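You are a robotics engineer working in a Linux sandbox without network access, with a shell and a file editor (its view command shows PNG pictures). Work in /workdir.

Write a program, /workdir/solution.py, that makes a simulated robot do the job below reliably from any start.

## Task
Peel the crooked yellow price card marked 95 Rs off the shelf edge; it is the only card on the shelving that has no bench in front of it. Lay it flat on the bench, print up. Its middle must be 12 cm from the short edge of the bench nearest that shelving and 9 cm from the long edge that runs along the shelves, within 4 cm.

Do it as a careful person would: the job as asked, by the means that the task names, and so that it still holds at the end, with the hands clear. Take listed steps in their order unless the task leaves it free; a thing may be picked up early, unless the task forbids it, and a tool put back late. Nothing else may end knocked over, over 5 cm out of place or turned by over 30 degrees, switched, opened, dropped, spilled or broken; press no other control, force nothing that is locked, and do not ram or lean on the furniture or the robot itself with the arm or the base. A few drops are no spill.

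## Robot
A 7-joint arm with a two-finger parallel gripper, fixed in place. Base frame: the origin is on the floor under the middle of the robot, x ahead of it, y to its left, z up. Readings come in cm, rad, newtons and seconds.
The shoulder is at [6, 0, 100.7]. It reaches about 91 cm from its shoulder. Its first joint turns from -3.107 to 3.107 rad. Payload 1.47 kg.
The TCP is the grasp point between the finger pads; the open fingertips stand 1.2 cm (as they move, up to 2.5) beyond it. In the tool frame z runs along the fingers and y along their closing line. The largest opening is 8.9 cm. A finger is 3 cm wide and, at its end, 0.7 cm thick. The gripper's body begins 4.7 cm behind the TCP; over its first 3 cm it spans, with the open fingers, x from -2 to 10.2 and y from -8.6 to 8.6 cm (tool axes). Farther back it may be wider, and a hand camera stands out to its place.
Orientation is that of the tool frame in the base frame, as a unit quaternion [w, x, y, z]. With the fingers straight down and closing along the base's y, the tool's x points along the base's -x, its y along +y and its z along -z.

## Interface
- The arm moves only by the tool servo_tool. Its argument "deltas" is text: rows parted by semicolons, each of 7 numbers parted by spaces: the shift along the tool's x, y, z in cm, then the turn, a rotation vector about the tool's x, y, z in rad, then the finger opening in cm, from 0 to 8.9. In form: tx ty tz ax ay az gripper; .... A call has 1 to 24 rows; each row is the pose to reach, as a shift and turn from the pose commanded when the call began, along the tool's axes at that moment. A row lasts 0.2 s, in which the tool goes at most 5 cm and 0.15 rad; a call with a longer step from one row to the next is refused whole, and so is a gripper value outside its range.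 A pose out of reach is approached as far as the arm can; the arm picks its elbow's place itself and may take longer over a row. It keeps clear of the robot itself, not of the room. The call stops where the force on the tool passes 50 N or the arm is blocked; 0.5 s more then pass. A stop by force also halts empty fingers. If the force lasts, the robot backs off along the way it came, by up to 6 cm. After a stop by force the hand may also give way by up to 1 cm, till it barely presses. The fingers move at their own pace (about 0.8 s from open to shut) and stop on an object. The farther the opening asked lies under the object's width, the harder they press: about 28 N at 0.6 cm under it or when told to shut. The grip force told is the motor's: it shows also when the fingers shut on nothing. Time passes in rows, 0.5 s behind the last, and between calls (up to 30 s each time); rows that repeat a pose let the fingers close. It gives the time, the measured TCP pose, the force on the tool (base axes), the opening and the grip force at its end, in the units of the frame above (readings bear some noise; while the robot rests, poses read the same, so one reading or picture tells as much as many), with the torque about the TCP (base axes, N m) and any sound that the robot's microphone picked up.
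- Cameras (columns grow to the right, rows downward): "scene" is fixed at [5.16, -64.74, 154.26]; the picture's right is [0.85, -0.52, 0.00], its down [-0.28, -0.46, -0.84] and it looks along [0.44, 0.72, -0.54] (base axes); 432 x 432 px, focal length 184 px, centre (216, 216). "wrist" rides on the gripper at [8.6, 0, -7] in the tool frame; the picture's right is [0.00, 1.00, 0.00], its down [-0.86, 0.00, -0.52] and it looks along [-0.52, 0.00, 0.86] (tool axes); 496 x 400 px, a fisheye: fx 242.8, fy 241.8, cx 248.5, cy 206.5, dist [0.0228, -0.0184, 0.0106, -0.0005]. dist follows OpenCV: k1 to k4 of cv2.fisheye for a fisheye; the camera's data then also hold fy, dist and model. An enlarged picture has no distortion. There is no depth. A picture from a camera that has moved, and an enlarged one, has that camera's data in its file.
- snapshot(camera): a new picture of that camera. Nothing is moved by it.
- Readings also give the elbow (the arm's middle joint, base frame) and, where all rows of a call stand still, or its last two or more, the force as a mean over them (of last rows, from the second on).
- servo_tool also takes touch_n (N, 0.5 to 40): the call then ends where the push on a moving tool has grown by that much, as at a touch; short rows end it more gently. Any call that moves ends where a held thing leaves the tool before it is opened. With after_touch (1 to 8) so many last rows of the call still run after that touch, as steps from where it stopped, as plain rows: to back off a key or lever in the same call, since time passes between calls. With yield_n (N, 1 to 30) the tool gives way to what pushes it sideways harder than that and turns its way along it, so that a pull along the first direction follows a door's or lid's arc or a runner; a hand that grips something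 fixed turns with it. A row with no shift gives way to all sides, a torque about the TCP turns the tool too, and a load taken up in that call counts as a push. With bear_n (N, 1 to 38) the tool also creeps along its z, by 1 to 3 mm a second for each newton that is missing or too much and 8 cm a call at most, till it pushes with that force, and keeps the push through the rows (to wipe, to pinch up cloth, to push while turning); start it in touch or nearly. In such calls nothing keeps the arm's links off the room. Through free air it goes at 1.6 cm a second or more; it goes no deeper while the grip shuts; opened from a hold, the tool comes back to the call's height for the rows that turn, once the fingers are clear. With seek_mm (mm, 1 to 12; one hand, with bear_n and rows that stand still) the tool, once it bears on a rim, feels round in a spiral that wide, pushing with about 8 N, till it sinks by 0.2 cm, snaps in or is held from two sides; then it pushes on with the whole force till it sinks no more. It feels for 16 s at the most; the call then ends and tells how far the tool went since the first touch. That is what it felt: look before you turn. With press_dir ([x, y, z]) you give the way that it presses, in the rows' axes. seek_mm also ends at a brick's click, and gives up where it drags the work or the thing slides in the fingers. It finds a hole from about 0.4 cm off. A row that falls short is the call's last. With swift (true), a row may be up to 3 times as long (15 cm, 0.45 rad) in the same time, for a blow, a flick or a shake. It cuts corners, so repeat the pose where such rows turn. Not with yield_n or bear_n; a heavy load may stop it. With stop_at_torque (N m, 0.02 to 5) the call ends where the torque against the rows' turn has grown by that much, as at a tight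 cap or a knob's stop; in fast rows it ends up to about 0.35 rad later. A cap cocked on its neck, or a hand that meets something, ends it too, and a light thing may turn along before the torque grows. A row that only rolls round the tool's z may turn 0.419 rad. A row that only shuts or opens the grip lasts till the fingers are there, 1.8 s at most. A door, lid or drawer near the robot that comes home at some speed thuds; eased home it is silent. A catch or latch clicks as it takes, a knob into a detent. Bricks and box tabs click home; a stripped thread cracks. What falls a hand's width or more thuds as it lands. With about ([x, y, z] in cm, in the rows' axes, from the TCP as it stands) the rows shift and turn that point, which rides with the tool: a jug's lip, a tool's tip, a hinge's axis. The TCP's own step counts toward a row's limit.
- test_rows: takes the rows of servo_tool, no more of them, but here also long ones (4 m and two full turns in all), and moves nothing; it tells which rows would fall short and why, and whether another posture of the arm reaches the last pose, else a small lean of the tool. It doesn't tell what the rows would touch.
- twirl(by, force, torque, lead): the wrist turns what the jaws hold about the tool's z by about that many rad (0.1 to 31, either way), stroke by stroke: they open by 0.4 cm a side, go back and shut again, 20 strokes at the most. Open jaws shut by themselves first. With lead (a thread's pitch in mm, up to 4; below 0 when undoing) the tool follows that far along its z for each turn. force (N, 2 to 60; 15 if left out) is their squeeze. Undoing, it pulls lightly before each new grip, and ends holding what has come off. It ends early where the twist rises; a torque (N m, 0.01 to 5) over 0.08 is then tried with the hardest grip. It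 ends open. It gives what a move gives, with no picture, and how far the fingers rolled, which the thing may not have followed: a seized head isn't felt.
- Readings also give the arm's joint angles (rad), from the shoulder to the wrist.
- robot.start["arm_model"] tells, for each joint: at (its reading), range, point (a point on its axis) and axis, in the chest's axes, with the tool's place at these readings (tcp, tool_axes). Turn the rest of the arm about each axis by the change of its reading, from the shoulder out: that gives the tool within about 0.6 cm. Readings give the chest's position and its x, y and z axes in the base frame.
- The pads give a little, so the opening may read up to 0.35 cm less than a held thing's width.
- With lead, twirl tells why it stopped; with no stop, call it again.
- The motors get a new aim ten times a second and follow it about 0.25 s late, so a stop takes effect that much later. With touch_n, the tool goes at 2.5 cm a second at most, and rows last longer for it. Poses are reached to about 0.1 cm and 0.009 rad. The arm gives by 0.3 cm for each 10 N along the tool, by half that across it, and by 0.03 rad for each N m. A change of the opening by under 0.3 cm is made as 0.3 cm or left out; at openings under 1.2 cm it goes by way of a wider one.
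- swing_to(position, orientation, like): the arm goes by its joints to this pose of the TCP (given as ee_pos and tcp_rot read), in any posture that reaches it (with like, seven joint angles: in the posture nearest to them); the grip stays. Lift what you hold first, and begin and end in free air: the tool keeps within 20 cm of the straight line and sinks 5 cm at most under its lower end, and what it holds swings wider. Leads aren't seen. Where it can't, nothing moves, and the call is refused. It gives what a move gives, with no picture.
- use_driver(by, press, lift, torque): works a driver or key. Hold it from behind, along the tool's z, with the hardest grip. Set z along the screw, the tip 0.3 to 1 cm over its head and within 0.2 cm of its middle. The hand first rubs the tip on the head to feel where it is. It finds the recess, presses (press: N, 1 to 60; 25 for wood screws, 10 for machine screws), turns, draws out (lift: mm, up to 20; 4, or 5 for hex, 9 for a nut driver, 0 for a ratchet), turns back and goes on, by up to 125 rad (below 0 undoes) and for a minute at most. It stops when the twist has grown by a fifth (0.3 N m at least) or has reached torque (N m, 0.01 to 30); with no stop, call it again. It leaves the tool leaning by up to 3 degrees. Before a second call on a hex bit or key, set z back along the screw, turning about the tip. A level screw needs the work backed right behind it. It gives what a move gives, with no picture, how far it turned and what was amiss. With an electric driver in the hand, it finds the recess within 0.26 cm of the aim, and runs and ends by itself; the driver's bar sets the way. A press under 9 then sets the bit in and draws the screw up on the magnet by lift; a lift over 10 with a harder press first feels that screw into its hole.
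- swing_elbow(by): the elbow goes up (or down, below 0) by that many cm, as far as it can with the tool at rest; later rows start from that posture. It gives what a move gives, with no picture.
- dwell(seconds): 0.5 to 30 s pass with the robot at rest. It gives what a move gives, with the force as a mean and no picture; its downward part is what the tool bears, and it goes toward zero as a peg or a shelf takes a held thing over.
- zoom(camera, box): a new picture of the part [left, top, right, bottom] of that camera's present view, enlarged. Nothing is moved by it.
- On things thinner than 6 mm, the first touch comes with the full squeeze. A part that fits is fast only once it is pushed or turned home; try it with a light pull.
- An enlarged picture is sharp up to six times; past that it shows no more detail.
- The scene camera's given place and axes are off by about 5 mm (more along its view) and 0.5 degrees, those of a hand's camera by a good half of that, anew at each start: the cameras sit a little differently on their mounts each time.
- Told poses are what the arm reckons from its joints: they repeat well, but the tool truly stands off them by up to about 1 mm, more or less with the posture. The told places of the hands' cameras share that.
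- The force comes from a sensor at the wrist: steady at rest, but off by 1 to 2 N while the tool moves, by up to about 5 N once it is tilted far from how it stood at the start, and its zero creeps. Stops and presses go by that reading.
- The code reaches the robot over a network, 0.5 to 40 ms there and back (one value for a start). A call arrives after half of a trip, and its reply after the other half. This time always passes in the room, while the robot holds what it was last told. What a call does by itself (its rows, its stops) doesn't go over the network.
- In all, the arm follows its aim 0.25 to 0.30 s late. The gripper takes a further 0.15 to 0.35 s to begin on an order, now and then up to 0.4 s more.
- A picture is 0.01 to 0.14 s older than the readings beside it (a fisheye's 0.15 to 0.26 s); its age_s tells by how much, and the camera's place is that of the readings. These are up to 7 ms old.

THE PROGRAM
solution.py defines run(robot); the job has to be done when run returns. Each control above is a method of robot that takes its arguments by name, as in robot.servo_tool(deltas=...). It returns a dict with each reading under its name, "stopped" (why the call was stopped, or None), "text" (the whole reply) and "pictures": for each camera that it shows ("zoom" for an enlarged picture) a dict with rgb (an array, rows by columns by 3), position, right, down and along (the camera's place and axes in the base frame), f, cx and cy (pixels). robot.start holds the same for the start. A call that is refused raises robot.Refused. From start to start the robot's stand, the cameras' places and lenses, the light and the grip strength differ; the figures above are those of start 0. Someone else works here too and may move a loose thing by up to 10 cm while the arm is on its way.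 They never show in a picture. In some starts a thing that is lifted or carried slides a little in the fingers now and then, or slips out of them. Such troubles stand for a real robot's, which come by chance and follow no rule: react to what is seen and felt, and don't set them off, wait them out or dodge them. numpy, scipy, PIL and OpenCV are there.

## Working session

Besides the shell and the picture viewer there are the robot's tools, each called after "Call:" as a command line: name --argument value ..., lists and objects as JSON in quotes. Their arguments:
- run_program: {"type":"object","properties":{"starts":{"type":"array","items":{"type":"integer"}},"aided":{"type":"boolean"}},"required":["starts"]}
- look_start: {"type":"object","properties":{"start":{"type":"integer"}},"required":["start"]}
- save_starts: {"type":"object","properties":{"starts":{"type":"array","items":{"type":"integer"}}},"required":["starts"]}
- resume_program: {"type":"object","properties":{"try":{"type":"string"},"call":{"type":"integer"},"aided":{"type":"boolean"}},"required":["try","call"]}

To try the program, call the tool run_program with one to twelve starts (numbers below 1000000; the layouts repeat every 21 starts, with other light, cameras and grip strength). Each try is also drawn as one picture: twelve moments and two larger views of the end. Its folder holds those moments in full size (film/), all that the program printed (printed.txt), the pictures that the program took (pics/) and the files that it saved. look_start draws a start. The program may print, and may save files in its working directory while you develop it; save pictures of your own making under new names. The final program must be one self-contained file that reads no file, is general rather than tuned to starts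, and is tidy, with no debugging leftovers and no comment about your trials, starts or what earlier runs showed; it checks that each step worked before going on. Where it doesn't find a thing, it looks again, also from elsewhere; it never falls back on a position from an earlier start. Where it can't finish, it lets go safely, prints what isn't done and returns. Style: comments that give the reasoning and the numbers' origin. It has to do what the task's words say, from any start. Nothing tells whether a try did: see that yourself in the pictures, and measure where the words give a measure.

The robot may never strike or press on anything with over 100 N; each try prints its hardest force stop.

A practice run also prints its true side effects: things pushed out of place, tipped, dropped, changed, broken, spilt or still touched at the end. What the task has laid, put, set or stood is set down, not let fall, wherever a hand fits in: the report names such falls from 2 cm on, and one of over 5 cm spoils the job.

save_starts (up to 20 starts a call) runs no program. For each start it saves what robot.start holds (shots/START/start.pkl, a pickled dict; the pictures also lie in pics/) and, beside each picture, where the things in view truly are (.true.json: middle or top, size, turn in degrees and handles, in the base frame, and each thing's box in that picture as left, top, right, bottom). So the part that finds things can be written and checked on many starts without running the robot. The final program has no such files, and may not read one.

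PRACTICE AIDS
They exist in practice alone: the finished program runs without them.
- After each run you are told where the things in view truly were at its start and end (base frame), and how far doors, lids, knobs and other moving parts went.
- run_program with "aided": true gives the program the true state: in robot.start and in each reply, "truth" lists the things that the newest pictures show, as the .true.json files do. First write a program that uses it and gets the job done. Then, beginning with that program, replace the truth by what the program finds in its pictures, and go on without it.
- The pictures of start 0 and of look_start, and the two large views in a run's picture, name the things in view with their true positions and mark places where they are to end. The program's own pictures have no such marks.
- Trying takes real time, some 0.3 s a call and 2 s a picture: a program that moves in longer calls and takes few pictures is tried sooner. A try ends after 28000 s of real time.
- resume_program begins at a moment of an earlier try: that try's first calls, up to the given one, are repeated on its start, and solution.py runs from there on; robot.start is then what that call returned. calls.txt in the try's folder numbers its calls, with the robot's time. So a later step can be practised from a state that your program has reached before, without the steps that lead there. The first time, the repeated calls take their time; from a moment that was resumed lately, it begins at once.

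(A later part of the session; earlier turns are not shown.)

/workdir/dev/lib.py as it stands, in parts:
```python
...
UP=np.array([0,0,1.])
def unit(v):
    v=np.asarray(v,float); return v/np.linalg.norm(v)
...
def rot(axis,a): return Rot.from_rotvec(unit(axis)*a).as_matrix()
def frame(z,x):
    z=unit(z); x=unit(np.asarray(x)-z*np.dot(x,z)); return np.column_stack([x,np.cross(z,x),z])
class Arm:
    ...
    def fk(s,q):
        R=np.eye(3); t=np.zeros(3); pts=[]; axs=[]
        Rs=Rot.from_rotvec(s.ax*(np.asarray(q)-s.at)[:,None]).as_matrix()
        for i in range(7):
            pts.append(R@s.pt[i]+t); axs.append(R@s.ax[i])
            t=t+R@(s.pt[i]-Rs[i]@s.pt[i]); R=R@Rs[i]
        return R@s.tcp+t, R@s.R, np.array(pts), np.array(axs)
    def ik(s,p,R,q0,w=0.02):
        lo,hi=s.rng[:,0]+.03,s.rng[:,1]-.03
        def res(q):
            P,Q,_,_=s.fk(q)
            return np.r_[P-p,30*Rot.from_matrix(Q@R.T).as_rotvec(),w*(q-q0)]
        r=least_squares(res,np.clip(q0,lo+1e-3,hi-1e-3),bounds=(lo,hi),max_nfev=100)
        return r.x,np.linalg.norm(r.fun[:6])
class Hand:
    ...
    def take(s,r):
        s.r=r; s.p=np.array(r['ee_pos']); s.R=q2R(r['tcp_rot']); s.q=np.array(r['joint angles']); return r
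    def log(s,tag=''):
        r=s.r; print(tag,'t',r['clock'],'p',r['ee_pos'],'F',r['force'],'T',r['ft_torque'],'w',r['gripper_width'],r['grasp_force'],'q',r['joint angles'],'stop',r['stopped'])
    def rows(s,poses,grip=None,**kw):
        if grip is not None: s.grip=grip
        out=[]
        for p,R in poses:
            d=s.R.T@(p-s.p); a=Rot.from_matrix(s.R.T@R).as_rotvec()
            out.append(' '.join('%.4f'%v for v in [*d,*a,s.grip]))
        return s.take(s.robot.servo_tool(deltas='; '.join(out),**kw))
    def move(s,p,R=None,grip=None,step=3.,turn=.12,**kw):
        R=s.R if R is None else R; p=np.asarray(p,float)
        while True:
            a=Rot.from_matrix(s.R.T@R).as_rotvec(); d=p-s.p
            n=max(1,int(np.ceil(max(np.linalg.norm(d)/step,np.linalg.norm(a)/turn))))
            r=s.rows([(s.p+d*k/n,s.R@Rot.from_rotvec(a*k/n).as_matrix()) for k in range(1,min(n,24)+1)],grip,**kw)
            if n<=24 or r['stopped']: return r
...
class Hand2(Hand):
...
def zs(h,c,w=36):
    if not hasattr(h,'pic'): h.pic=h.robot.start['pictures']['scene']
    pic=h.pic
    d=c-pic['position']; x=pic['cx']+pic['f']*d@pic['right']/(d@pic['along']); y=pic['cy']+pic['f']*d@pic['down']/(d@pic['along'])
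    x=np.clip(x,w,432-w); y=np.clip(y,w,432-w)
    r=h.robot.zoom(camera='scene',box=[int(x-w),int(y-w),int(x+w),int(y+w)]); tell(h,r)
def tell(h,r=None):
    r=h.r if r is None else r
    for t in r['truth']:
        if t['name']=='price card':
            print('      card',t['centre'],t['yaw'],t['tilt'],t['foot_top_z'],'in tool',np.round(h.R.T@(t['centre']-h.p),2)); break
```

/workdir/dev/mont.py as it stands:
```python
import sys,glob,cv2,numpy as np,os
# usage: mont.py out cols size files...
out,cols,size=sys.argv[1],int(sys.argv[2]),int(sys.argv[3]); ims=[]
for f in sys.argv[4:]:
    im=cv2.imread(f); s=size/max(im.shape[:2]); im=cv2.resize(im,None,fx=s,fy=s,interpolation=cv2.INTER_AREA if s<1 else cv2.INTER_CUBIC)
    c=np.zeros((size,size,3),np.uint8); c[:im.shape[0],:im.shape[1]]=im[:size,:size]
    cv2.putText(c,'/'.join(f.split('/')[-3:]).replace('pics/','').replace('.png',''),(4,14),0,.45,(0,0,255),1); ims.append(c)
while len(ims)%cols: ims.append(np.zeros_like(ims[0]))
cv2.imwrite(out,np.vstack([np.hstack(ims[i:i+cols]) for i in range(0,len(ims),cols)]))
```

View /workdir/dev/m.png

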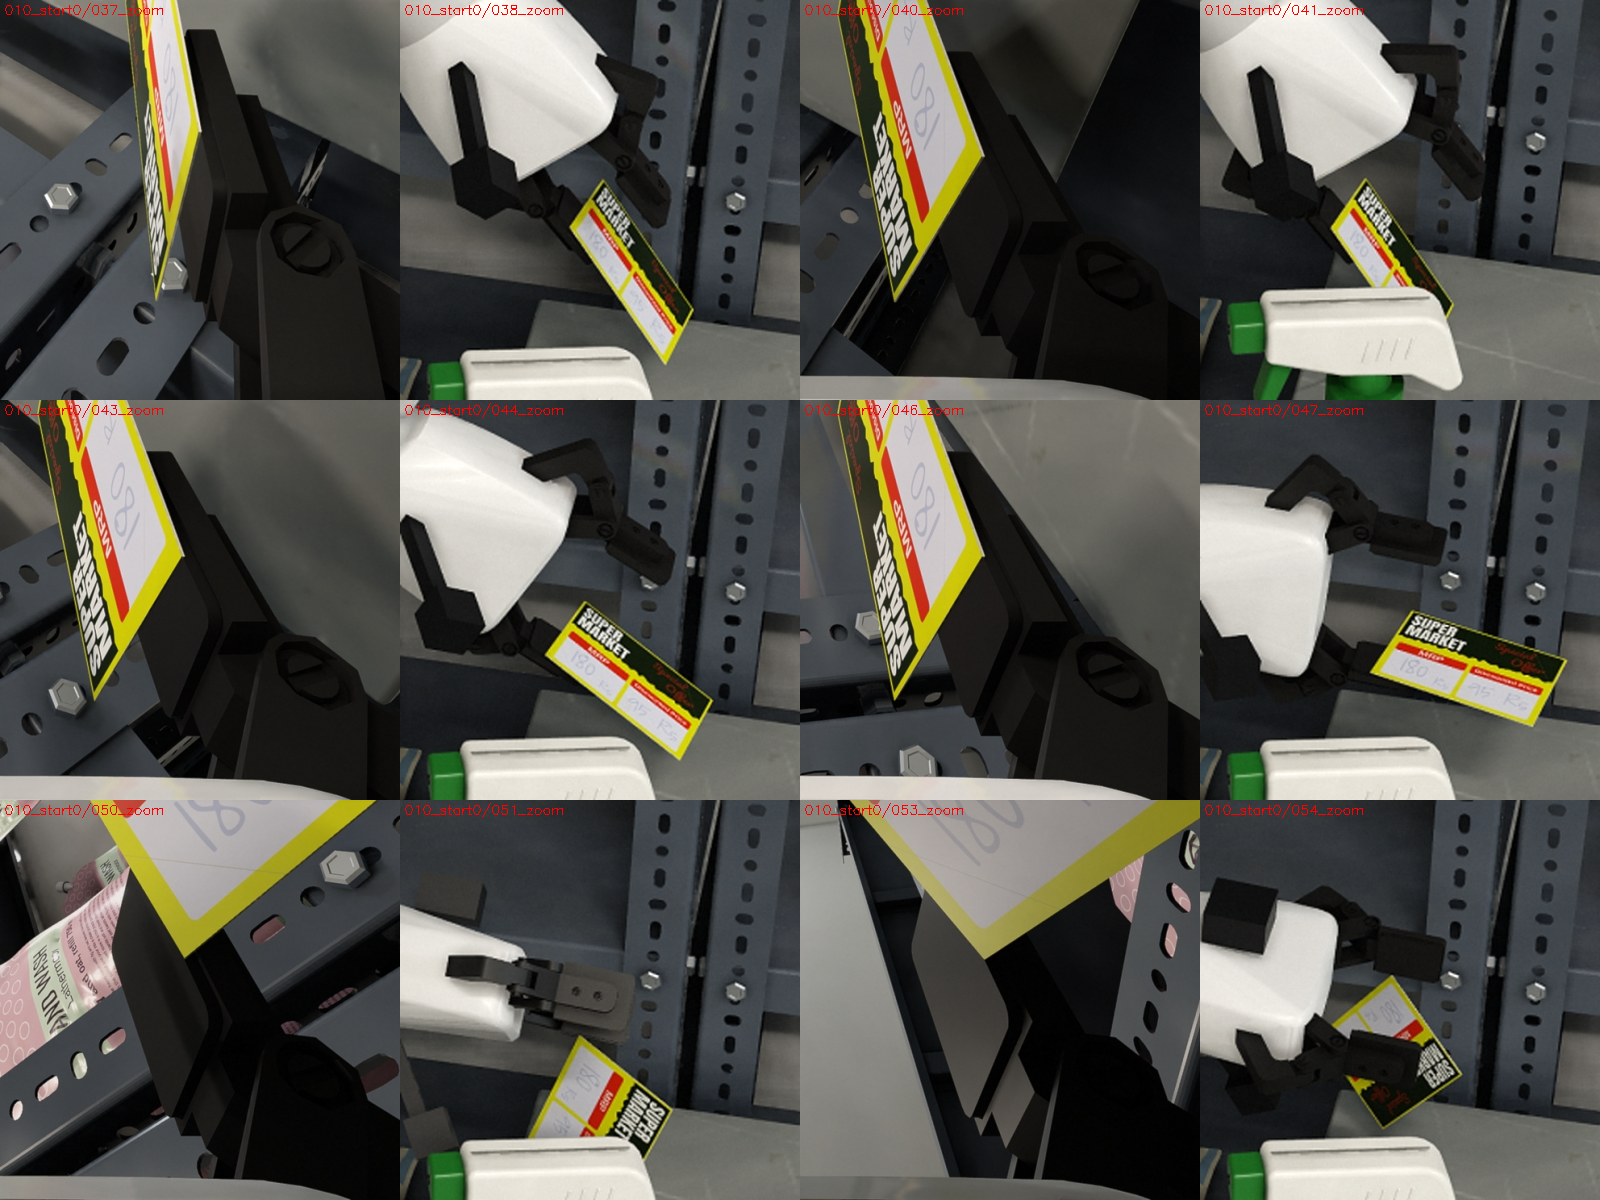

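```bash
cd /workdir; cat > dev/e6.py <<'E'
VAR={38.37:(1.5,-1.2),38.0:(1.5,-2.8),39.34:(2.5,-1.2),37.6:(1.0,-2.0)}
def run(robot):
    h=Hand(robot)
    ov,vv=VAR[robot.start['ee_pos'][0]]; print('variant',ov,vv)
    c=np.array([t for t in robot.start['truth'] if t['name']=='price card' and t['centre'][2]>120][0]['centre'])
    u=unit([1,-1,0]); n=unit([1,1,0])
    h.move(np.r_[h.p[:2],122])
    a=np.radians(28); z=u*np.cos(a)+UP*np.sin(a); v=-u*np.sin(a)+UP*np.cos(a)
    R=frame(z,-UP)
    g=c-z*(4.9-ov+2.2)+v*vv
    h.move(g-z*6-n*15,R)
    h.move(g-z*4,grip=2.5)
    h.move(g,step=1,touch_n=4)
    h.rows([(h.p,h.R)]*2,grip=0); h.log('shut')
    piv=c+u*7; p0,R0=h.p.copy(),h.R.copy()
    h.rows([(piv+rot(UP,np.radians(k))@(p0-piv),rot(UP,np.radians(k))@R0) for k in range(1,16)])
    h.move(h.p-n*10,step=1)
    zs(h,h.p,20)
    goal=c+u*26.35-n*12; goal[2]=80
    th=np.radians(30); z=u*np.cos(th)-UP*np.sin(th); R=frame(z,-n)
    far=goal+u*4.9+n*vv
    p=far-z*(9.8-ov+2.2)
    h.move(p+UP*8,R)
    h.move(p+UP*1)
    h.move(p-UP*.5,step=.2,touch_n=1.5); tell(h)
    h.rows([(h.p,h.R)]*2,grip=4); zs(h,goal,25)
    tip=h.p+h.R@[0,2.0,2.2]; p0,R0=h.p.copy(),h.R.copy()
    Q=rot(n,np.radians(20)); tip2=np.r_[tip[:2],81.0]
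    h.move(tip2+Q@(p0-tip),Q@R0,step=.5,turn=.04); zs(h,goal,25)
    for k in range(2):
        h.move(h.p-u*1.5,step=.4); zs(h,goal,25)
    h.move(h.p+UP*8); zs(h,goal,25)
E
cat dev/lib.py dev/e6.py > solution.py
```

```text
(no output)
```

Call:
run_program --starts '[0,23,31,32]' --aided true

```text
start 0: the program ran to its end; ended at 32 s after 21 calls; force stops 0; side effects: card end is still touched; card end doesn't lie flat; picture: runs/011_start0/film.png
truly, at the start (base frame, cm): price card middle [57.0, 27.8, 125.3], turned -45.0 degrees; pricing bench top top [97.6, -50.9, 80.0], turned -45.0 degrees; toilet cleaner bottle middle [56.7, 43.6, 100.0], turned -35.0 degrees; toilet cleaner bottle middle [59.3, 37.7, 138.8], turned -39.0 degrees; toilet cleaner bottle middle [45.4, 52.9, 138.8], turned -42.0 degrees; bath cleaner bottle middle [33.7, 63.9, 100.0], turned -48.0 degrees; toilet cleaner bottle middle [69.5, 29.0, 138.8], turned -37.0 degrees; nozzle cap middle [58.2, 38.6, 149.6], turned -39.0 degrees; bleach bottle middle [55.7, 57.4, 140.8], turned -15.0 degrees; bath cleaner bottle middle [45.0, 68.8, 100.0], turned -37.0 degrees; spray bottle trigger middle [38.8, -15.8, 102.5], turned to -0.0 degrees (shut 0.0, open 20.0)
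truly, at the end (base frame, cm): price card middle [63.8, 3.0, 86.3], turned -56.0 degrees; pricing bench top top [97.6, -50.9, 80.0], turned -45.0 degrees; hand wash pouch middle [90.7, 6.9, 103.1], turned -43.0 degrees; spray bottle middle [42.1, -17.3, 93.5], turned -25.0 degrees; spray bottle trigger middle [38.8, -15.8, 102.5], turned to -0.0 degrees (shut 0.0, open 20.0); price card middle [93.3, -8.5, 86.8], turned -45.0 degrees; sponge middle [53.0, -27.6, 81.6]; blank price card middle [85.0, -21.0, 84.4], turned -45.0 degrees; price card middle [81.5, -24.5, 84.4], turned -45.0 degrees; card block middle [81.3, -24.7, 81.3], turned -45.0 degrees; price card middle [78.0, -28.1, 84.4], turned -45.0 degrees; toilet cleaner bottle middle [56.7, 43.6, 100.0], turned -35.0 degrees; price card middle [88.7, -3.9, 125.5], turned -45.0 degrees
truly, parts that move: spray bottle trigger turns from 0 (shut) to 20 (open) degrees: -0 at the start, -0 to -0 on the way, -0 at the end
variant 1.5 -1.2
shut t 11.0 p [53.87, 30.85, 121.64] F [-0.1, -0.9, -1.8] T [-0.35, -0.09, 0.02] w 0.07 23.2 q [0.646, 0.469, 0.457, 1.723, -2.059, 2.147, -1.176] stop None
      card [48.8, 19.2, 125.1] -30.0 90 [119.7, 130.4] in tool [-1.01  0.02  5.55]
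      card [67.4, 0.0, 82.5] -48.0 30 [80.0, 85.1] in tool [-0.92  0.04  5.57]
      card [67.0, 0.5, 81.7] -48.0 20 [80.0, 83.4] in tool [-0.99  1.07  5.42]
      card [67.4, 0.3, 81.2] -46.0 13 [80.0, 82.3] in tool [-1.11 -0.94  4.43]
      card [66.2, 1.2, 81.1] -48.0 13 [80.0, 82.3] in tool [-0.98 -0.99  4.5 ]
      card [65.1, 2.0, 81.1] -50.0 13 [80.0, 82.3] in tool [-0.74 -1.06  4.57]
      card [63.8, 3.0, 86.3] -56.0 49 [82.3, 90.3] in tool [-0.61  1.95  5.73]

start 23: the program ran to its end; ended at 32 s after 21 calls; force stops 0; side effects: card end is still touched; card end doesn't lie flat; picture: runs/011_start23/film.png
truly, at the start (base frame, cm): price card middle [60.5, 31.3, 125.3], turned -45.0 degrees; pricing bench top top [101.1, -47.3, 80.0], turned -45.0 degrees; spray bottle trigger middle [42.3, -12.2, 102.5], turned to -0.0 degrees (shut 0.0, open 20.0); spray bottle middle [45.6, -13.8, 93.5], turned -25.0 degrees; nozzle cap middle [59.1, 48.0, 110.8], turned -35.0 degrees; toilet cleaner bottle middle [60.3, 47.2, 100.0], turned -35.0 degrees
truly, at the end (base frame, cm): price card middle [67.5, 6.3, 86.2], turned -55.0 degrees; pricing bench top top [101.1, -47.3, 80.0], turned -45.0 degrees; spray bottle middle [45.6, -13.8, 93.5], turned -25.0 degrees; hand wash pouch middle [94.3, 10.4, 103.1], turned -43.0 degrees; spray bottle trigger middle [42.3, -12.2, 102.5], turned to -0.0 degrees (shut 0.0, open 20.0); sponge middle [56.6, -24.0, 81.6]; price card middle [96.8, -5.0, 86.8], turned -45.0 degrees; blank price card middle [88.6, -17.5, 84.4], turned -45.0 degrees; price card middle [85.0, -21.0, 84.4], turned -45.0 degrees; card block middle [84.9, -21.2, 81.3], turned -45.0 degrees; price card middle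 [81.5, -24.5, 84.4], turned -45.0 degrees; toilet cleaner bottle middle [60.3, 47.2, 100.0], turned -35.0 degrees; price card middle [92.2, -0.4, 125.5], turned -45.0 degrees
truly, parts that move: spray bottle trigger turns from 0 (shut) to 20 (open) degrees: -0 at the start, -0 to -0 on the way, -0 at the end
variant 1.5 -2.8
shut t 11.4 p [57.9, 33.85, 120.18] F [-0.8, 1.3, 2.2] T [0.31, 0.26, -0.06] w 0.07 23.1 q [0.92, 0.611, 0.08, 1.489, -1.967, 1.988, -1.178] stop None
      card [52.3, 22.9, 125.3] -30.0 90 [119.8, 130.7] in tool [-2.88  0.03  5.61]
      card [71.2, 3.6, 82.4] -45.0 29 [80.0, 84.9] in tool [-2.74 -0.13  5.69]
      card [70.7, 4.1, 81.6] -45.0 18 [80.0, 83.2] in tool [-2.74  0.93  5.48]
      card [71.0, 3.6, 81.1] -46.0 13 [80.0, 82.2] in tool [-2.62 -1.1   4.69]
      card [69.8, 4.5, 81.1] -48.0 12 [80.0, 82.2] in tool [-2.45 -1.16  4.71]
      card [68.8, 5.5, 81.1] -49.0 13 [80.0, 82.3] in tool [-2.37 -1.18  4.77]
      card [67.5, 6.4, 86.2] -55.0 49 [82.2, 90.2] in tool [-2.13  1.89  5.95]

start 31: the program ran to its end; ended at 32 s after 21 calls; force stops 0; side effects: card end is still touched; card end doesn't lie flat; picture: runs/011_start31/film.png
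truly, at the start (base frame, cm): price card middle [64.1, 34.8, 125.3], turned -45.0 degrees; pricing bench top top [104.7, -43.8, 80.0], turned -45.0 degrees; toilet cleaner bottle middle [63.8, 50.7, 100.0], turned -35.0 degrees; bath cleaner bottle middle [40.8, 70.9, 100.0], turned -48.0 degrees; toilet cleaner bottle middle [52.4, 60.0, 138.8], turned -42.0 degrees; toilet cleaner bottle middle [66.4, 44.7, 138.8], turned -39.0 degrees; bath cleaner bottle middle [52.1, 75.8, 100.0], turned -37.0 degrees
truly, at the end (base frame, cm): price card middle [71.2, 9.9, 87.0], turned -55.0 degrees; pricing bench top top [104.7, -43.8, 80.0], turned -45.0 degrees; hand wash pouch middle [97.8, 13.9, 103.1], turned -43.0 degrees; spray bottle middle [49.1, -10.3, 93.5], turned -25.0 degrees; price card middle [100.4, -1.5, 86.8], turned -45.0 degrees; sponge middle [60.1, -20.5, 81.6]; blank price card middle [92.1, -14.0, 84.4], turned -45.0 degrees; price card middle [88.6, -17.5, 84.4], turned -45.0 degrees; card block middle [88.4, -17.7, 81.3], turned -45.0 degrees; price card middle [85.0, -21.0, 84.4], turned -45.0 degrees; toilet cleaner bottle middle [63.8, 50.7, 100.0], turned -35.0 degrees; price card middle [95.8, 3.1, 125.5], turned -45.0 degrees
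variant 2.5 -1.2
shut t 11.2 p [61.6, 37.33, 122.07] F [-0.1, 0.0, 0.5] T [0.08, 0.05, -0.07] w 0.08 23.1 q [0.972, 0.787, -0.035, 1.159, -1.963, 1.871, -1.295] stop None
      card [55.9, 26.3, 125.2] -30.0 90 [119.7, 130.7] in tool [-1.19 -0.    4.58]
      card [74.6, 7.3, 82.5] -45.0 30 [80.0, 85.0] in tool [-1.23  0.08  4.57]
      card [74.2, 7.7, 81.6] -46.0 19 [80.0, 83.3] in tool [-1.23  1.14  4.53]
      card [74.6, 7.3, 81.4] -46.0 17 [80.0, 82.9] in tool [-1.13 -0.6   3.81]
      card [73.5, 8.1, 81.5] -48.0 17 [80.0, 82.9] in tool [-0.99 -0.75  3.87]
      card [72.4, 9.0, 81.5] -50.0 17 [80.0, 82.9] in tool [-0.87 -0.77  3.89]
      card [71.2, 9.9, 87.0] -55.0 49 [83.0, 91.0] in tool [-0.71  1.97  4.86]

start 32: the program ran to its end; ended at 33 s after 21 calls; force stops 0; side effects: card end is still touched; card end doesn't lie flat; picture: runs/011_start32/film.png
truly, at the start (base frame, cm): price card middle [60.5, 31.3, 125.3], turned -45.0 degrees; pricing bench top top [101.1, -47.3, 80.0], turned -45.0 degrees; spray bottle trigger middle [42.3, -12.2, 102.5], turned to -0.0 degrees (shut 0.0, open 20.0); nozzle cap middle [59.1, 48.0, 110.8], turned -35.0 degrees; toilet cleaner bottle middle [60.3, 47.2, 100.0], turned -35.0 degrees; spray bottle middle [45.6, -13.8, 93.5], turned -25.0 degrees; toilet cleaner bottle middle [62.8, 41.2, 138.8], turned -39.0 degrees
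truly, at the end (base frame, cm): price card middle [67.2, 5.9, 85.6], turned -62.0 degrees; pricing bench top top [101.1, -47.3, 80.0], turned -45.0 degrees; spray bottle middle [45.6, -13.8, 93.5], turned -25.0 degrees; hand wash pouch middle [94.3, 10.4, 103.1], turned -43.0 degrees; sponge middle [56.6, -24.0, 81.6]; price card middle [96.8, -5.0, 86.8], turned -45.0 degrees; blank price card middle [88.6, -17.5, 84.4], turned -45.0 degrees; price card middle [85.0, -21.0, 84.4], turned -45.0 degrees; card block middle [84.9, -21.2, 81.3], turned -45.0 degrees; price card middle [81.5, -24.5, 84.4], turned -45.0 degrees; toilet cleaner bottle middle [60.3, 47.2, 100.0], turned -35.0 degrees; price card middle [92.2, -0.4, 125.5], turned -45.0 degrees
truly, parts that move: spray bottle trigger turns from 0 (shut) to 20 (open) degrees: -0 at the start, -0 to -0 on the way, -0 at the end
variant 1.0 -2.0
shut t 11.4 p [57.36, 34.46, 120.71] F [0.6, 0.3, 0.6] T [0.12, -0.05, -0.09] w 0.08 22.9 q [0.927, 0.613, 0.091, 1.473, -1.972, 2.0, -1.197] stop None
      card [52.3, 22.8, 125.3] -30.0 90 [119.8, 130.9] in tool [-2.   -0.01  6.06]
      card [71.2, 3.7, 82.5] -43.0 29 [80.0, 85.0] in tool [-2.06 -0.08  6.1 ]
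      card [70.7, 4.1, 81.6] -44.0 18 [80.0, 83.1] in tool [-1.98  0.96  5.97]
      card [70.9, 3.7, 80.9] -46.0 10 [80.0, 81.8] in tool [-1.82 -1.18  5.02]
      card [69.8, 4.4, 80.9] -49.0 10 [80.0, 81.8] in tool [-1.59 -1.31  5.16]
      card [68.7, 5.2, 80.9] -51.0 10 [80.0, 81.8] in tool [-1.33 -1.4   5.27]
      card [67.2, 5.9, 85.6] -62.0 49 [81.4, 89.8] in tool [-0.88  1.88  6.73]
```

```bash
cd /workdir; cat runs/011_start0/calls.txt | tr '\n' ';'; cat > dev/e7.py <<'E'
def run(robot):
    h=Hand2(robot,0)
    u=unit([1,-1,0]); n=unit([1,1,0]); tell(h)
    # print down, 25 deg, just above the bench; then open
    p0=h.p.copy()
    th=np.radians(25); z=u*np.cos(th)-UP*np.sin(th)
    h.move(p0+UP*2-n*6,frame(z,-UP)); h.log(); tell(h)
    h.move(h.p,frame(z,n-UP*.6)); h.log(); tell(h)
    h.rows([(h.p,h.R)]*2,grip=1.5); zs(h,h.p,25)
    h.rows([(h.p,h.R)]*2,grip=4); zs(h,h.p,25)
    for k in range(3):
        h.take(robot.dwell(seconds=10)); zs(h,h.p,25)
E
cat dev/lib.py dev/e7.py > solution.py
```

```text
1 1.4 s servo_tool;2 5.6 s servo_tool;3 7.3 s servo_tool;4 9.5 s servo_tool;5 11.0 s servo_tool;6 14.6 s servo_tool;7 17.2 s servo_tool;8 17.2 s zoom;9 21.0 s servo_tool;10 22.1 s servo_tool;11 24.1 s servo_tool;12 25.7 s servo_tool;13 25.7 s zoom;14 28.1 s servo_tool;15 28.1 s zoom;16 29.5 s servo_tool;17 29.5 s zoom;18 30.9 s servo_tool;19 30.9 s zoom;20 32.1 s servo_tool;21 32.1 s zoom;
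```

Call:
resume_program --try "011_start0" --call 9 --aided true

```text
start 0: the program ran to its end; ended at 61 s after 13 calls; force stops 0; side effects: card end is still touched; card end doesn't lie flat; picture: runs/012_start0/film.png
truly, at the start (base frame, cm): price card middle [57.0, 27.8, 125.3], turned -45.0 degrees; pricing bench top top [97.6, -50.9, 80.0], turned -45.0 degrees; toilet cleaner bottle middle [56.7, 43.6, 100.0], turned -35.0 degrees; toilet cleaner bottle middle [59.3, 37.7, 138.8], turned -39.0 degrees; toilet cleaner bottle middle [45.4, 52.9, 138.8], turned -42.0 degrees; bath cleaner bottle middle [33.7, 63.9, 100.0], turned -48.0 degrees; toilet cleaner bottle middle [69.5, 29.0, 138.8], turned -37.0 degrees; nozzle cap middle [58.2, 38.6, 149.6], turned -39.0 degrees; bleach bottle middle [55.7, 57.4, 140.8], turned -15.0 degrees; bath cleaner bottle middle [45.0, 68.8, 100.0], turned -37.0 degrees; spray bottle trigger middle [38.8, -15.8, 102.5], turned to -0.0 degrees (shut 0.0, open 20.0)
truly, at the end (base frame, cm): price card middle [62.7, -4.9, 92.9], turned -42.0 degrees; pricing bench top top [97.6, -50.9, 80.0], turned -45.0 degrees; spray bottle middle [42.1, -17.3, 93.5], turned -25.0 degrees; spray bottle trigger middle [38.8, -15.8, 102.5], turned to -0.0 degrees (shut 0.0, open 20.0); sponge middle [53.0, -27.6, 81.6]; hand wash pouch middle [90.7, 6.9, 103.1], turned -43.0 degrees; price card middle [81.5, -24.5, 84.4], turned -45.0 degrees; blank price card middle [85.0, -21.0, 84.4], turned -45.0 degrees; price card middle [78.0, -28.1, 84.4], turned -45.0 degrees; card block middle [81.3, -24.7, 81.3], turned -45.0 degrees; price card middle [93.3, -8.5, 86.8], turned -45.0 degrees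; price card middle [88.7, -3.9, 125.5], turned -45.0 degrees; stock card middle [68.6, -41.7, 80.0], turned -45.0 degrees
truly, parts that move: spray bottle trigger turns from 0 (shut) to 20 (open) degrees: -0 at the start, -0 to -0 on the way, -0 at the end
      card [67.4, 0.1, 90.4] -48.0 30 [87.9, 93.0] in tool [-0.97  0.11  5.56]
 t 24.4 p [59.05, -1.41, 95.33] F [-0.4, -0.4, -1.2] T [-0.14, -0.1, 0.05] w 0.07 23.7 q [0.232, 0.044, 0.017, 2.339, -1.628, 0.895, -0.869] stop None
      card [62.9, -5.2, 93.9] -45.0 90 [88.4, 99.3] in tool [-0.99  0.02  5.5 ]
 t 27.0 p [59.03, -1.4, 95.26] F [-0.6, -0.2, -1.1] T [-0.15, -0.11, 0.05] w 0.07 22.8 q [0.23, 0.047, 0.023, 2.337, -1.63, 0.901, 0.218] stop None
      card [62.1, -5.7, 93.3] -43.0 143 [89.7, 97.0] in tool [-0.95 -0.05  5.55]
      card [62.1, -5.6, 92.9] -42.0 154 [90.6, 95.1] in tool [-0.74 -0.38  5.68]
      card [62.6, -4.9, 92.9] -42.0 146 [89.5, 96.3] in tool [ 0.04 -0.03  5.55]
      card [62.6, -4.9, 92.9] -42.0 146 [89.5, 96.3] in tool [ 0.04 -0.03  5.55]
      card [62.7, -4.9, 92.9] -42.0 146 [89.5, 96.3] in tool [0.08 0.03 5.62]
      card [62.7, -4.9, 92.9] -42.0 146 [89.5, 96.3] in tool [0.08 0.03 5.62]
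```

```bash
cd /workdir; python3 dev/mont.py dev/m.png 3 500 $(ls runs/012_start0/pics/*zoom.png | tail -n 5 | head -n 3)
```

```text
(no output)
```

View /workdir/dev/m.png

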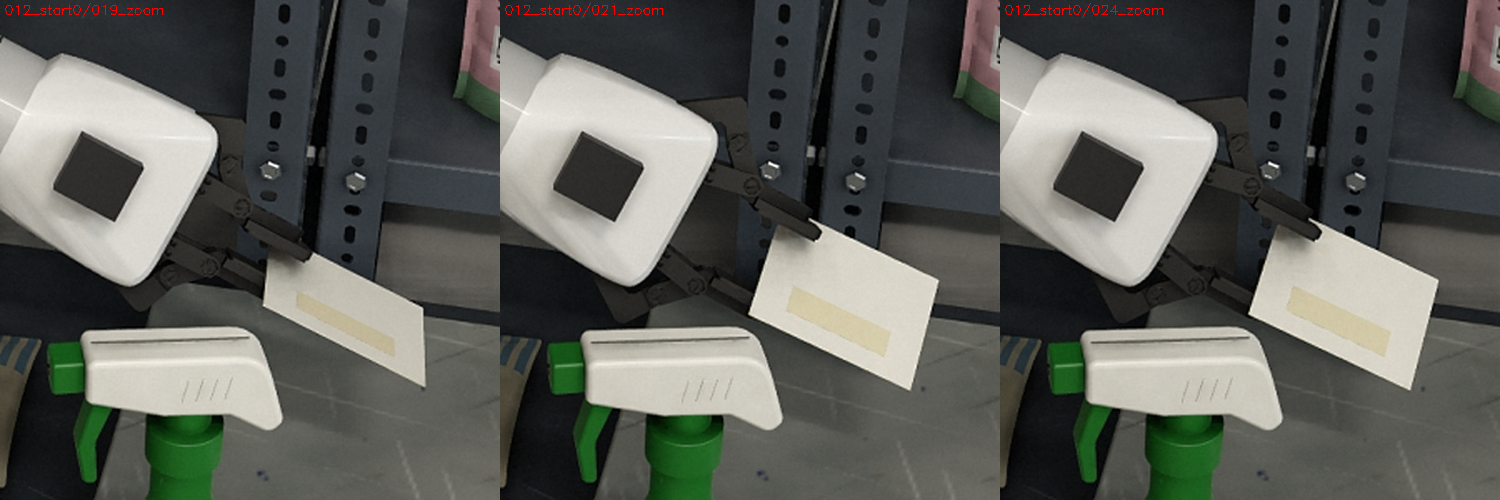

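```bash
cd /workdir; cat > dev/kin2.py <<'E'
import sys,pickle; sys.path.insert(0,'dev')
from lib import *
np.set_printoptions(precision=2,suppress=True,linewidth=200)
d=pickle.load(open('shots/0/start.pkl','rb')); A=Arm(d)
u=unit([1,-1,0]); n=unit([1,1,0]); S=np.array([u,n,UP])
for nn in [60,70]:
  for psi in [-45,-30,-15,0]:
    hd=np.array([np.cos(np.radians(psi)),np.sin(np.radians(psi)),0]); right=np.cross(hd,UP)
    goal=47*u+(nn-12)*n+80*UP
    q=np.array([0,.6,0,1.8,0,1.0,1.57-np.radians(psi)])
    print(nn,psi)
    for pit in [90,80,70,60,50,40,30]:
        a=np.radians(pit); z=hd*np.cos(a)-UP*np.sin(a); R=frame(z,right)
        p=goal-hd*4.5+UP*(2.2 if pit>40 else 4.5)
        q,e=A.ik(p,R,q,w=.1); _,_,pts,_=A.fk(q)
        print('  ',pit,q,round(e,2),'elbow',S@pts[3],'wrist',S@pts[5])
E
python3 dev/kin2.py
```

```text
60 -45
   90 [ 0.06  0.53  0.01  1.74 -0.01  0.86  2.43] 0.0 elbow [ 17.15  18.79 123.25] wrist [ 37.52  42.24 106.89]
   80 [ 0.16  0.48 -0.06  1.88 -0.17  0.69  2.59] 0.0 elbow [ 15.07  18.71 124.36] wrist [ 34.26  41.53 105.81]
   70 [ 0.3   0.44 -0.19  1.98 -0.39  0.55  2.81] 0.0 elbow [ 13.14  19.09 124.93] wrist [ 31.74  40.8  104.56]
   60 [ 0.62  0.47 -0.5   2.05 -0.54  0.42  3.02] 0.0 elbow [  9.65  21.   124.71] wrist [ 29.39  40.45 103.13]
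   50 [ 1.08  0.67 -0.95  2.13 -0.35  0.25  3.02] 0.0 elbow [  2.37  25.29 121.68] wrist [ 25.95  40.45 100.54]
   40 [ 1.32  0.87 -1.17  2.19 -0.2   0.18  3.02] 0.0 elbow [ -3.76  27.08 118.05] wrist [23.02 40.45 99.69]
   30 [ 1.45  1.14 -1.25  2.22  0.    0.12  3.02] 0.0 elbow [ -8.67  28.82 111.45] wrist [20.68 40.45 96.07]
60 -30
   90 [ 0.04  0.51  0.01  1.78 -0.01  0.85  2.15] 0.0 elbow [ 16.99  18.21 123.7 ] wrist [ 37.58  41.16 106.89]
   80 [ 0.12  0.44 -0.05  1.95 -0.13  0.62  2.28] 0.0 elbow [ 14.99  17.6  125.05] wrist [ 34.28  39.48 105.51]
   70 [ 0.26  0.4  -0.18  2.08 -0.34  0.41  2.49] 0.0 elbow [ 13.14  17.65 125.75] wrist [ 31.86  37.69 103.81]
   60 [ 0.52  0.41 -0.46  2.17 -0.63  0.22  2.81] 0.0 elbow [ 10.74  19.   125.74] wrist [ 30.55  36.13 102.35]
   50 [ 0.99  0.59 -0.96  2.24 -0.67 -0.01  3.02] 0.0 elbow [  4.58  23.6  123.32] wrist [ 28.62  35.25 100.54]
   40 [ 1.28  0.82 -1.23  2.33 -0.47 -0.17  3.02] 0.0 elbow [ -2.16  26.52 119.39] wrist [25.79 34.5  99.69]
   30 [ 1.4   1.1  -1.27  2.39 -0.2  -0.31  3.02] 0.0 elbow [ -7.12  29.09 112.53] wrist [23.53 33.89 96.07]
60 -15
   90 [ 0.03  0.5   0.01  1.81 -0.    0.84  1.87] 0.0 elbow [ 16.99  17.75 123.98] wrist [ 37.92  40.17 106.89]
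   80 [ 0.07  0.41 -0.03  1.99 -0.08  0.57  1.94] 0.0 elbow [ 15.18  16.65 125.46] wrist [ 34.72  37.73 105.28]
   70 [ 0.17  0.36 -0.13  2.15 -0.21  0.3   2.07] 0.0 elbow [ 13.66  16.36 126.22] wrist [ 32.21  35.21 103.12]
   60 [ 0.47  0.38 -0.45  2.27 -0.33  0.03  2.24] 0.0 elbow [ 11.21  18.14 126.1 ] wrist [ 30.33  32.89 100.61]
   50 [ 0.81  0.51 -0.77  2.37 -0.16 -0.26  2.23] 0.0 elbow [  7.5   22.02 124.36] wrist [27.71 31.47 97.25]
   40 [ 0.99  0.61 -0.91  2.44 -0.   -0.47  2.2 ] 0.0 elbow [  4.32  24.09 122.9 ] wrist [25.56 30.42 95.66]
   30 [ 1.04  0.79 -0.91  2.47  0.16 -0.71  2.24] 0.0 elbow [  2.52  27.59 119.1 ] wrist [24.35 29.49 91.66]
60 0
   90 [ 0.01  0.49  0.    1.81 -0.    0.84  1.58] 0.0 elbow [ 17.14  17.43 124.07] wrist [ 38.51  39.36 106.89]
   80 [ 0.01  0.4   0.    2.01 -0.    0.55  1.59] 0.0 elbow [ 15.64  15.93 125.6 ] wrist [ 35.58  36.39 105.19]
   70 [ 0.02  0.35 -0.    2.18 -0.01  0.26  1.59] 0.0 elbow [ 14.74  15.06 126.38] wrist [ 32.92  33.66 102.79]
   60 [ 0.03  0.35 -0.02  2.31 -0.01 -0.04  1.6 ] 0.0 elbow [ 14.52  15.07 126.46] wrist [30.6  31.26 99.77]
   50 [ 0.05  0.39 -0.04  2.4  -0.   -0.35  1.59] 0.0 elbow [ 15.13  16.03 125.78] wrist [28.6  29.35 96.22]
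   40 [ 0.06  0.41 -0.04  2.47  0.01 -0.61  1.59] 0.0 elbow [ 15.32  16.35 125.55] wrist [27.09 27.88 94.54]
   30 [ 0.06  0.54 -0.04  2.48  0.01 -0.92  1.59] 0.0 elbow [ 17.34  18.64 123.23] wrist [26.13 26.89 90.25]
70 -45
   90 [ 0.16  0.81  0.02  1.28 -0.01  1.05  2.53] 0.0 elbow [ 18.77  24.34 117.18] wrist [ 38.13  51.77 106.89]
   80 [ 0.25  0.73 -0.06  1.45 -0.14  0.87  2.65] 0.0 elbow [ 16.42  24.32 119.01] wrist [ 34.67  51.3  105.89]
   70 [ 0.38  0.69 -0.17  1.57 -0.29  0.73  2.81] 0.0 elbow [ 14.09  24.67 120.  ] wrist [ 31.74  50.8  104.55]
   60 [ 0.52  0.68 -0.31  1.65 -0.47  0.63  3.01] 0.0 elbow [ 11.63  25.45 120.26] wrist [ 29.31  50.46 103.09]
   50 [ 0.9   0.81 -0.74  1.74 -0.3   0.48  3.02] 0.0 elbow [  4.9   28.45 118.03] wrist [ 25.95  50.45 100.54]
   40 [ 1.16  0.97 -1.01  1.79 -0.16  0.42  3.02] 0.0 elbow [ -0.92  29.83 115.02] wrist [23.02 50.45 99.69]
   30 [ 1.31  1.22 -1.18  1.82  0.03  0.36  3.02] 0.0 elbow [ -5.65  31.09 108.94] wrist [20.68 50.45 96.07]
70 -30
   90 [ 0.14  0.77  0.02  1.34 -0.01  1.03  2.26] 0.0 elbow [ 18.68  23.69 118.03] wrist [ 38.21  50.65 106.89]
   80 [ 0.22  0.68 -0.05  1.55 -0.12  0.79  2.36] 0.0 elbow [ 16.42  23.09 120.28] wrist [ 34.81  49.14 105.58]
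   70 [ 0.34  0.62 -0.16  1.71 -0.26  0.58  2.52] 0.0 elbow [ 14.17  23.08 121.52] wrist [ 32.07  47.6  103.88]
   60 [ 0.52  0.61 -0.35  1.82 -0.44  0.39  2.74] 0.0 elbow [ 11.5   23.9  121.86] wrist [ 30.07  46.21 102.1 ]
   50 [ 0.78  0.68 -0.64  1.9  -0.61  0.23  3.01] 0.0 elbow [  7.5   25.9  120.88] wrist [ 28.52  45.24 100.45]
   40 [ 1.12  0.85 -1.01  1.99 -0.43  0.08  3.02] 0.0 elbow [  0.61  28.23 117.97] wrist [25.79 44.5  99.69]
   30 [ 1.3   1.12 -1.18  2.04 -0.18 -0.05  3.02] 0.0 elbow [ -4.94  30.39 111.58] wrist [23.53 43.89 96.07]
70 -15
   90 [ 0.13  0.75  0.02  1.38 -0.01  1.01  1.98] 0.0 elbow [ 18.72  23.14 118.59] wrist [ 38.56  49.64 106.89]
   80 [ 0.18  0.64 -0.03  1.62 -0.08  0.73  2.05] 0.0 elbow [ 16.72  22.01 121.08] wrist [ 35.38  47.25 105.34]
   70 [ 0.27  0.58 -0.12  1.8  -0.19  0.46  2.17] 0.0 elbow [ 14.82  21.62 122.45] wrist [ 32.8   44.87 103.24]
   60 [ 0.45  0.57 -0.33  1.94 -0.31  0.2   2.34] 0.0 elbow [ 12.3   22.53 122.78] wrist [ 30.96  42.63 100.84]
   50 [ 0.77  0.66 -0.66  2.04 -0.28 -0.06  2.46] 0.0 elbow [  7.87  25.42 121.32] wrist [29.12 40.86 98.02]
   40 [ 1.02  0.78 -0.92  2.13 -0.15 -0.25  2.49] 0.0 elbow [  2.99  27.51 119.24] wrist [27.21 39.56 96.85]
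   30 [ 1.15  1.   -1.03  2.17  0.04 -0.44  2.54] 0.0 elbow [ -0.91  30.25 114.26] wrist [25.84 38.56 93.09]
70 0
   90 [ 0.11  0.74  0.01  1.4  -0.01  1.    1.7 ] 0.0 elbow [ 18.92  22.73 118.86] wrist [ 39.17  48.79 106.89]
   80 [ 0.13  0.62 -0.    1.65 -0.03  0.69  1.72] 0.0 elbow [ 17.31  21.12 121.46] wrist [ 36.36  45.73 105.2 ]
   70 [ 0.16  0.55 -0.03  1.85 -0.07  0.4   1.76] 0.0 elbow [ 16.04  20.23 122.88] wrist [ 33.92  42.85 102.84]
   60 [ 0.24  0.53 -0.13  2.   -0.11  0.1   1.82] 0.0 elbow [ 14.85  20.43 123.33] wrist [31.91 40.24 99.89]
   50 [ 0.38  0.56 -0.26  2.11 -0.06 -0.2   1.83] 0.0 elbow [ 13.45  22.   122.76] wrist [30.   38.22 96.38]
   40 [ 0.47  0.58 -0.35  2.18  0.03 -0.45  1.8 ] 0.0 elbow [ 12.16  22.85 122.56] wrist [28.29 36.86 94.69]
   30 [ 0.5   0.68 -0.36  2.2   0.11 -0.73  1.79] 0.0 elbow [ 12.32  25.14 120.31] wrist [27.28 35.88 90.42]
```

```bash
cd /workdir; cat > dev/e8.py <<'E'
def run(robot):
    h=Hand2(robot,0)
    u=unit([1,-1,0]); n=unit([1,1,0]); tell(h)
    goal=np.array([67.2,.7,80])
    hd=np.array([np.cos(np.radians(-15)),np.sin(np.radians(-15)),0]); right=np.cross(hd,UP)
    def Z(p): a=np.radians(p); return hd*np.cos(a)-UP*np.sin(a)
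    P=goal-hd*3+UP*22
    z=unit(u-UP*.8); h.move(P,frame(z,-UP)); h.log(); tell(h)
    h.move(P,frame(Z(70),-right)); h.log(); tell(h)
    h.move(P,frame(Z(70),hd)); h.log(); tell(h)
    h.move(P,frame(Z(70),right)); h.log(); tell(h)
    R=frame(Z(45),right); p=goal+hd*4.9-Z(45)*10.5
    h.move(p+UP*1,R); h.log(); tell(h)
    h.move(p-UP*.5,step=.2,touch_n=1.5); h.log(); tell(h)
    h.rows([(h.p,h.R)]*2,grip=3); zs(h,goal,25)
    tipT=np.array([0,1.5,2.2])
    R=frame(Z(70),right); h.move(goal-hd*4.7+UP*1.5-R@tipT,R,step=.5,turn=.05); h.log(); zs(h,goal,25)
    R=frame(Z(90),right); h.move(goal-hd*4.9+UP*1.5-R@tipT,R,step=.5,turn=.05); h.log(); zs(h,goal,25)
    h.move(h.p-UP*2,step=.2,touch_n=3); h.log(); zs(h,goal,25); robot.snapshot(camera='wrist')
    h.rows([(h.p+hd*.5-UP*.05,h.R)]*2,grip=4); h.log(); zs(h,goal,25)
    h.rows([(h.p+hd*.5-UP*.1,h.R)]*2,grip=5); h.log(); zs(h,goal,25);  robot.snapshot(camera='wrist')
    h.move(h.p+UP*2,step=.5); zs(h,goal,25)
    h.move(h.p+UP*6,step=1); zs(h,goal,25);  robot.snapshot(camera='wrist')
E
cat dev/lib.py dev/e8.py > solution.py
```

```text
(no output)
```

Call:
resume_program --try "011_start0" --call 7 --aided true

```text
start 0: the program ran to its end; ended at 47 s after 26 calls; force stops 0; side effects: none; picture: runs/013_start0/film.png
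truly, at the start (base frame, cm): price card middle [57.0, 27.8, 125.3], turned -45.0 degrees; pricing bench top top [97.6, -50.9, 80.0], turned -45.0 degrees; toilet cleaner bottle middle [56.7, 43.6, 100.0], turned -35.0 degrees; toilet cleaner bottle middle [59.3, 37.7, 138.8], turned -39.0 degrees; toilet cleaner bottle middle [45.4, 52.9, 138.8], turned -42.0 degrees; bath cleaner bottle middle [33.7, 63.9, 100.0], turned -48.0 degrees; toilet cleaner bottle middle [69.5, 29.0, 138.8], turned -37.0 degrees; nozzle cap middle [58.2, 38.6, 149.6], turned -39.0 degrees; bleach bottle middle [55.7, 57.4, 140.8], turned -15.0 degrees; bath cleaner bottle middle [45.0, 68.8, 100.0], turned -37.0 degrees; spray bottle trigger middle [38.8, -15.8, 102.5], turned to -0.0 degrees (shut 0.0, open 20.0)
truly, at the end (base frame, cm): price card middle [67.5, 1.5, 80.0], turned -14.0 degrees; pricing bench top top [97.6, -50.9, 80.0], turned -45.0 degrees; hand wash pouch middle [90.7, 6.9, 103.1], turned -43.0 degrees; spray bottle middle [42.1, -17.3, 93.5], turned -25.0 degrees; price card middle [93.3, -8.5, 86.8], turned -45.0 degrees; blank price card middle [85.0, -21.0, 84.4], turned -45.0 degrees; price card middle [81.5, -24.5, 84.4], turned -45.0 degrees; card block middle [81.3, -24.7, 81.3], turned -45.0 degrees; sponge middle [53.0, -27.6, 81.6]; price card middle [78.0, -28.1, 84.4], turned -45.0 degrees; spray bottle trigger middle [38.8, -15.8, 102.5], turned to -0.0 degrees (shut 0.0, open 20.0); price card middle [88.7, -3.9, 125.5], turned -45.0 degrees; stock card middle [68.6, -41.7, 80.0], turned -45.0 degrees
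truly, parts that move: spray bottle trigger turns from 0 (shut) to 20 (open) degrees: -0 at the start, -0 to -0 on the way, -0 at the end
0.08, -0.01] w 0.07 22.9 q [0.171, 0.112, -0.117, 1.869, -0.134, 0.827, 0.389] stop None
      card [65.2, 1.1, 96.4] -15.0 90 [90.5, 102.3] in tool [-1.03  0.02  5.56]
 t 29.9 p [64.25, 1.56, 102.0] F [-0.3, -0.4, -0.4] T [0.06, -0.06, 0.03] w 0.07 23.3 q [0.251, 0.117, -0.201, 1.862, -0.113, 0.836, 1.957] stop None
      card [66.4, 2.1, 96.8] -22.0 70 [92.0, 101.5] in tool [-1.08 -0.03  5.55]
 t 31.5 p [64.73, 1.35, 88.43] F [-0.2, -0.7, -0.6] T [0.03, -0.1, 0.09] w 0.07 23.5 q [0.949, 0.492, -1.094, 2.227, -1.061, -0.225, 3.042] stop None
      card [68.8, 1.3, 84.4] -18.0 45 [80.8, 88.0] in tool [-0.98  0.02  5.64]
 t 33.4 p [64.8, 1.36, 87.58] F [-0.4, -0.4, -0.2] T [0.05, -0.15, 0.09] w 0.07 23.4 q [0.96, 0.534, -1.101, 2.244, -0.965, -0.26, 2.979] stop stopped in row 7: the force on the tool changed by as much as was asked; the commanded pose now lies on the row's line, as far along as the tool got
      card [68.8, 1.3, 83.6] -18.0 45 [80.0, 87.2] in tool [-0.96  0.04  5.56]
      card [68.2, 1.5, 83.1] -18.0 38 [80.0, 86.1] in tool [-1.    0.84  5.47]
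 t 37.1 p [63.3, 1.76, 84.09] F [-0.4, -0.4, 0.1] T [0.07, -0.09, 0.04] w 3.0 0.0 q [0.024, 0.333, 0.014, 2.122, -0.297, 0.363, 2.129] stop None
      card [67.0, 1.7, 81.5] -18.0 18 [80.0, 83.1] in tool [-0.9  -2.48  3.67]
 t 39.3 p [63.85, 1.58, 83.72] F [-0.1, -0.2, -0.1] T [0.03, -0.03, -0.01] w 3.0 0.0 q [-0.073, 0.504, 0.117, 1.749, -0.073, 0.89, 1.906] stop None
      card [67.5, 1.5, 80.0] -14.0 0 [80.0, 80.1] in tool [-0.86 -3.54  3.73]
 t 41.4 p [63.94, 1.61, 82.58] F [-0.7, -0.3, 0.6] T [0.06, -0.06, 0.0] w 3.0 0.0 q [-0.07, 0.524, 0.113, 1.754, -0.075, 0.864, 1.908] stop stopped in row 8: the force on the tool changed by as much as was asked; the commanded pose now lies on the row's line, as far along as the tool got
      card [67.5, 1.5, 80.0] -14.0 0 [80.0, 80.1] in tool [-0.81 -3.46  2.59]
 t 43.0 p [64.37, 1.43, 82.52] F [0.0, -0.2, 0.0] T [0.03, -0.01, 0.0] w 3.99 0.0 q [-0.07, 0.539, 0.112, 1.731, -0.075, 0.871, 1.904] stop None
      card [67.5, 1.5, 80.0] -14.0 0 [80.0, 80.1] in tool [-0.87 -3.    2.53]
 t 44.0 p [64.87, 1.29, 82.41] F [-0.2, -0.4, -0.2] T [0.05, -0.03, -0.01] w 5.02 0.1 q [-0.07, 0.555, 0.11, 1.709, -0.075, 0.878, 1.901] stop None
      card [67.5, 1.5, 80.0] -14.0 0 [80.0, 80.1] in tool [-0.88 -2.48  2.42]
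      card [67.5, 1.5, 80.0] -14.0 0 [80.0, 80.1] in tool [-0.88 -2.48  4.45]
      card [67.5, 1.5, 80.0] -14.0 0 [80.0, 80.1] in tool [-0.81 -2.44 10.46]
```

```bash
cd /workdir; cat runs/013_start0/calls.txt | tr '\n' ';'; head -n 8 runs/013_start0/printed.txt;  python3 dev/mont.py dev/m.png 4 400 $(ls runs/013_start0/pics/*.png | tail -n 11)
cat > dev/e9.py <<'E'
def run(robot):
    h=Hand2(robot,3)
    goal=np.array([67.2,.7,80])
    hd=np.array([np.cos(np.radians(-15)),np.sin(np.radians(-15)),0]); right=np.cross(hd,UP)
    def Z(p): a=np.radians(p); return hd*np.cos(a)-UP*np.sin(a)
    tip=h.p+h.R@np.array([0,1.5,2.2])
    tipT=np.array([0,3.5,1.7])
    h.move(tip-h.R@tipT,grip=7,step=.4); tell(h)
    for p in range(50,91,4):
        R=frame(Z(p),right); h.move(goal-hd*4.9+UP*1.2-R@tipT,R,step=.5,turn=.05); print(p,h.q); tell(h)
    h.move(h.p-hd*2,step=.5); tell(h)
    h.move(h.p+UP*6,step=1); zs(h,goal,25)
E
cat dev/lib.py dev/e9.py > solution.py
```

```text
1 1.4 s servo_tool;2 5.6 s servo_tool;3 7.3 s servo_tool;4 9.5 s servo_tool;5 11.0 s servo_tool;6 14.6 s servo_tool;7 17.2 s servo_tool;8 17.2 s snapshot;9 20.2 s servo_tool;10 23.1 s servo_tool;11 26.5 s servo_tool;12 29.9 s servo_tool;13 31.5 s servo_tool;14 33.4 s servo_tool;15 34.8 s servo_tool;16 34.8 s zoom;17 37.1 s servo_tool;18 37.2 s zoom;19 39.3 s servo_tool;20 39.4 s zoom;21 41.4 s servo_tool;22 41.5 s zoom;23 41.5 s snapshot;24 43.0 s servo_tool;25 43.0 s zoom;26 44.0 s servo_tool;27 44.0 s zoom;28 44.1 s snapshot;29 45.5 s servo_tool;30 45.5 s zoom;31 47.3 s servo_tool;32 47.3 s zoom;33 47.3 s snapshot;      card [48.8, 19.2, 125.1] -30.0 90 [119.7, 130.4] in tool [-1.01 -0.02  5.55]
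 t 20.2 p [64.25, 1.44, 102.07] F [-0.4, -0.3, -1.3] T [-0.11, -0.13, 0.04] w 0.07 23.7 q [0.241, 0.08, -0.012, 2.033, -1.124, 0.831, -1.398] stop None
      card [67.7, -2.1, 99.4] -45.0 90 [93.4, 105.3] in tool [-0.98 -0.05  5.53]
 t 23.1 p [64.32, 1.51, 101.95] F [-0.4, 0.0, -0.3] T [-0.01, -0.08, 0.0] w 0.07 22.8 q [0.091, 0.12, -0.035, 1.854, -0.131, 0.846, -1.185] stop None
      card [65.8, 0.1, 96.7] -7.0 109 [91.9, 101.5] in tool [-0.99 -0.07  5.55]
 t 26.5 p [64.28, 1.39, 101.97] F [-0.5, 0.0, -0.3] T [0.0, -0.08, -0.01] w 0.07 22.9 q [0.171, 0.112, -0.117, 1.869, -0.134, 0.827, 0.389] stop None
      card [65.2, 1.1, 96.4] -15.0 90 [90.5, 102.3] in tool [-1.03  0.02  5.56]
 t 29.9 p [64.25, 1.56, 102.0] F [-0.3, -0.4, -0.4] T [0.06, -0.06, 0.03] w 0.07 23.3 q [0.251, 0.117, -0.201, 1.862, -0.113, 0.836, 1.957] stop None
```

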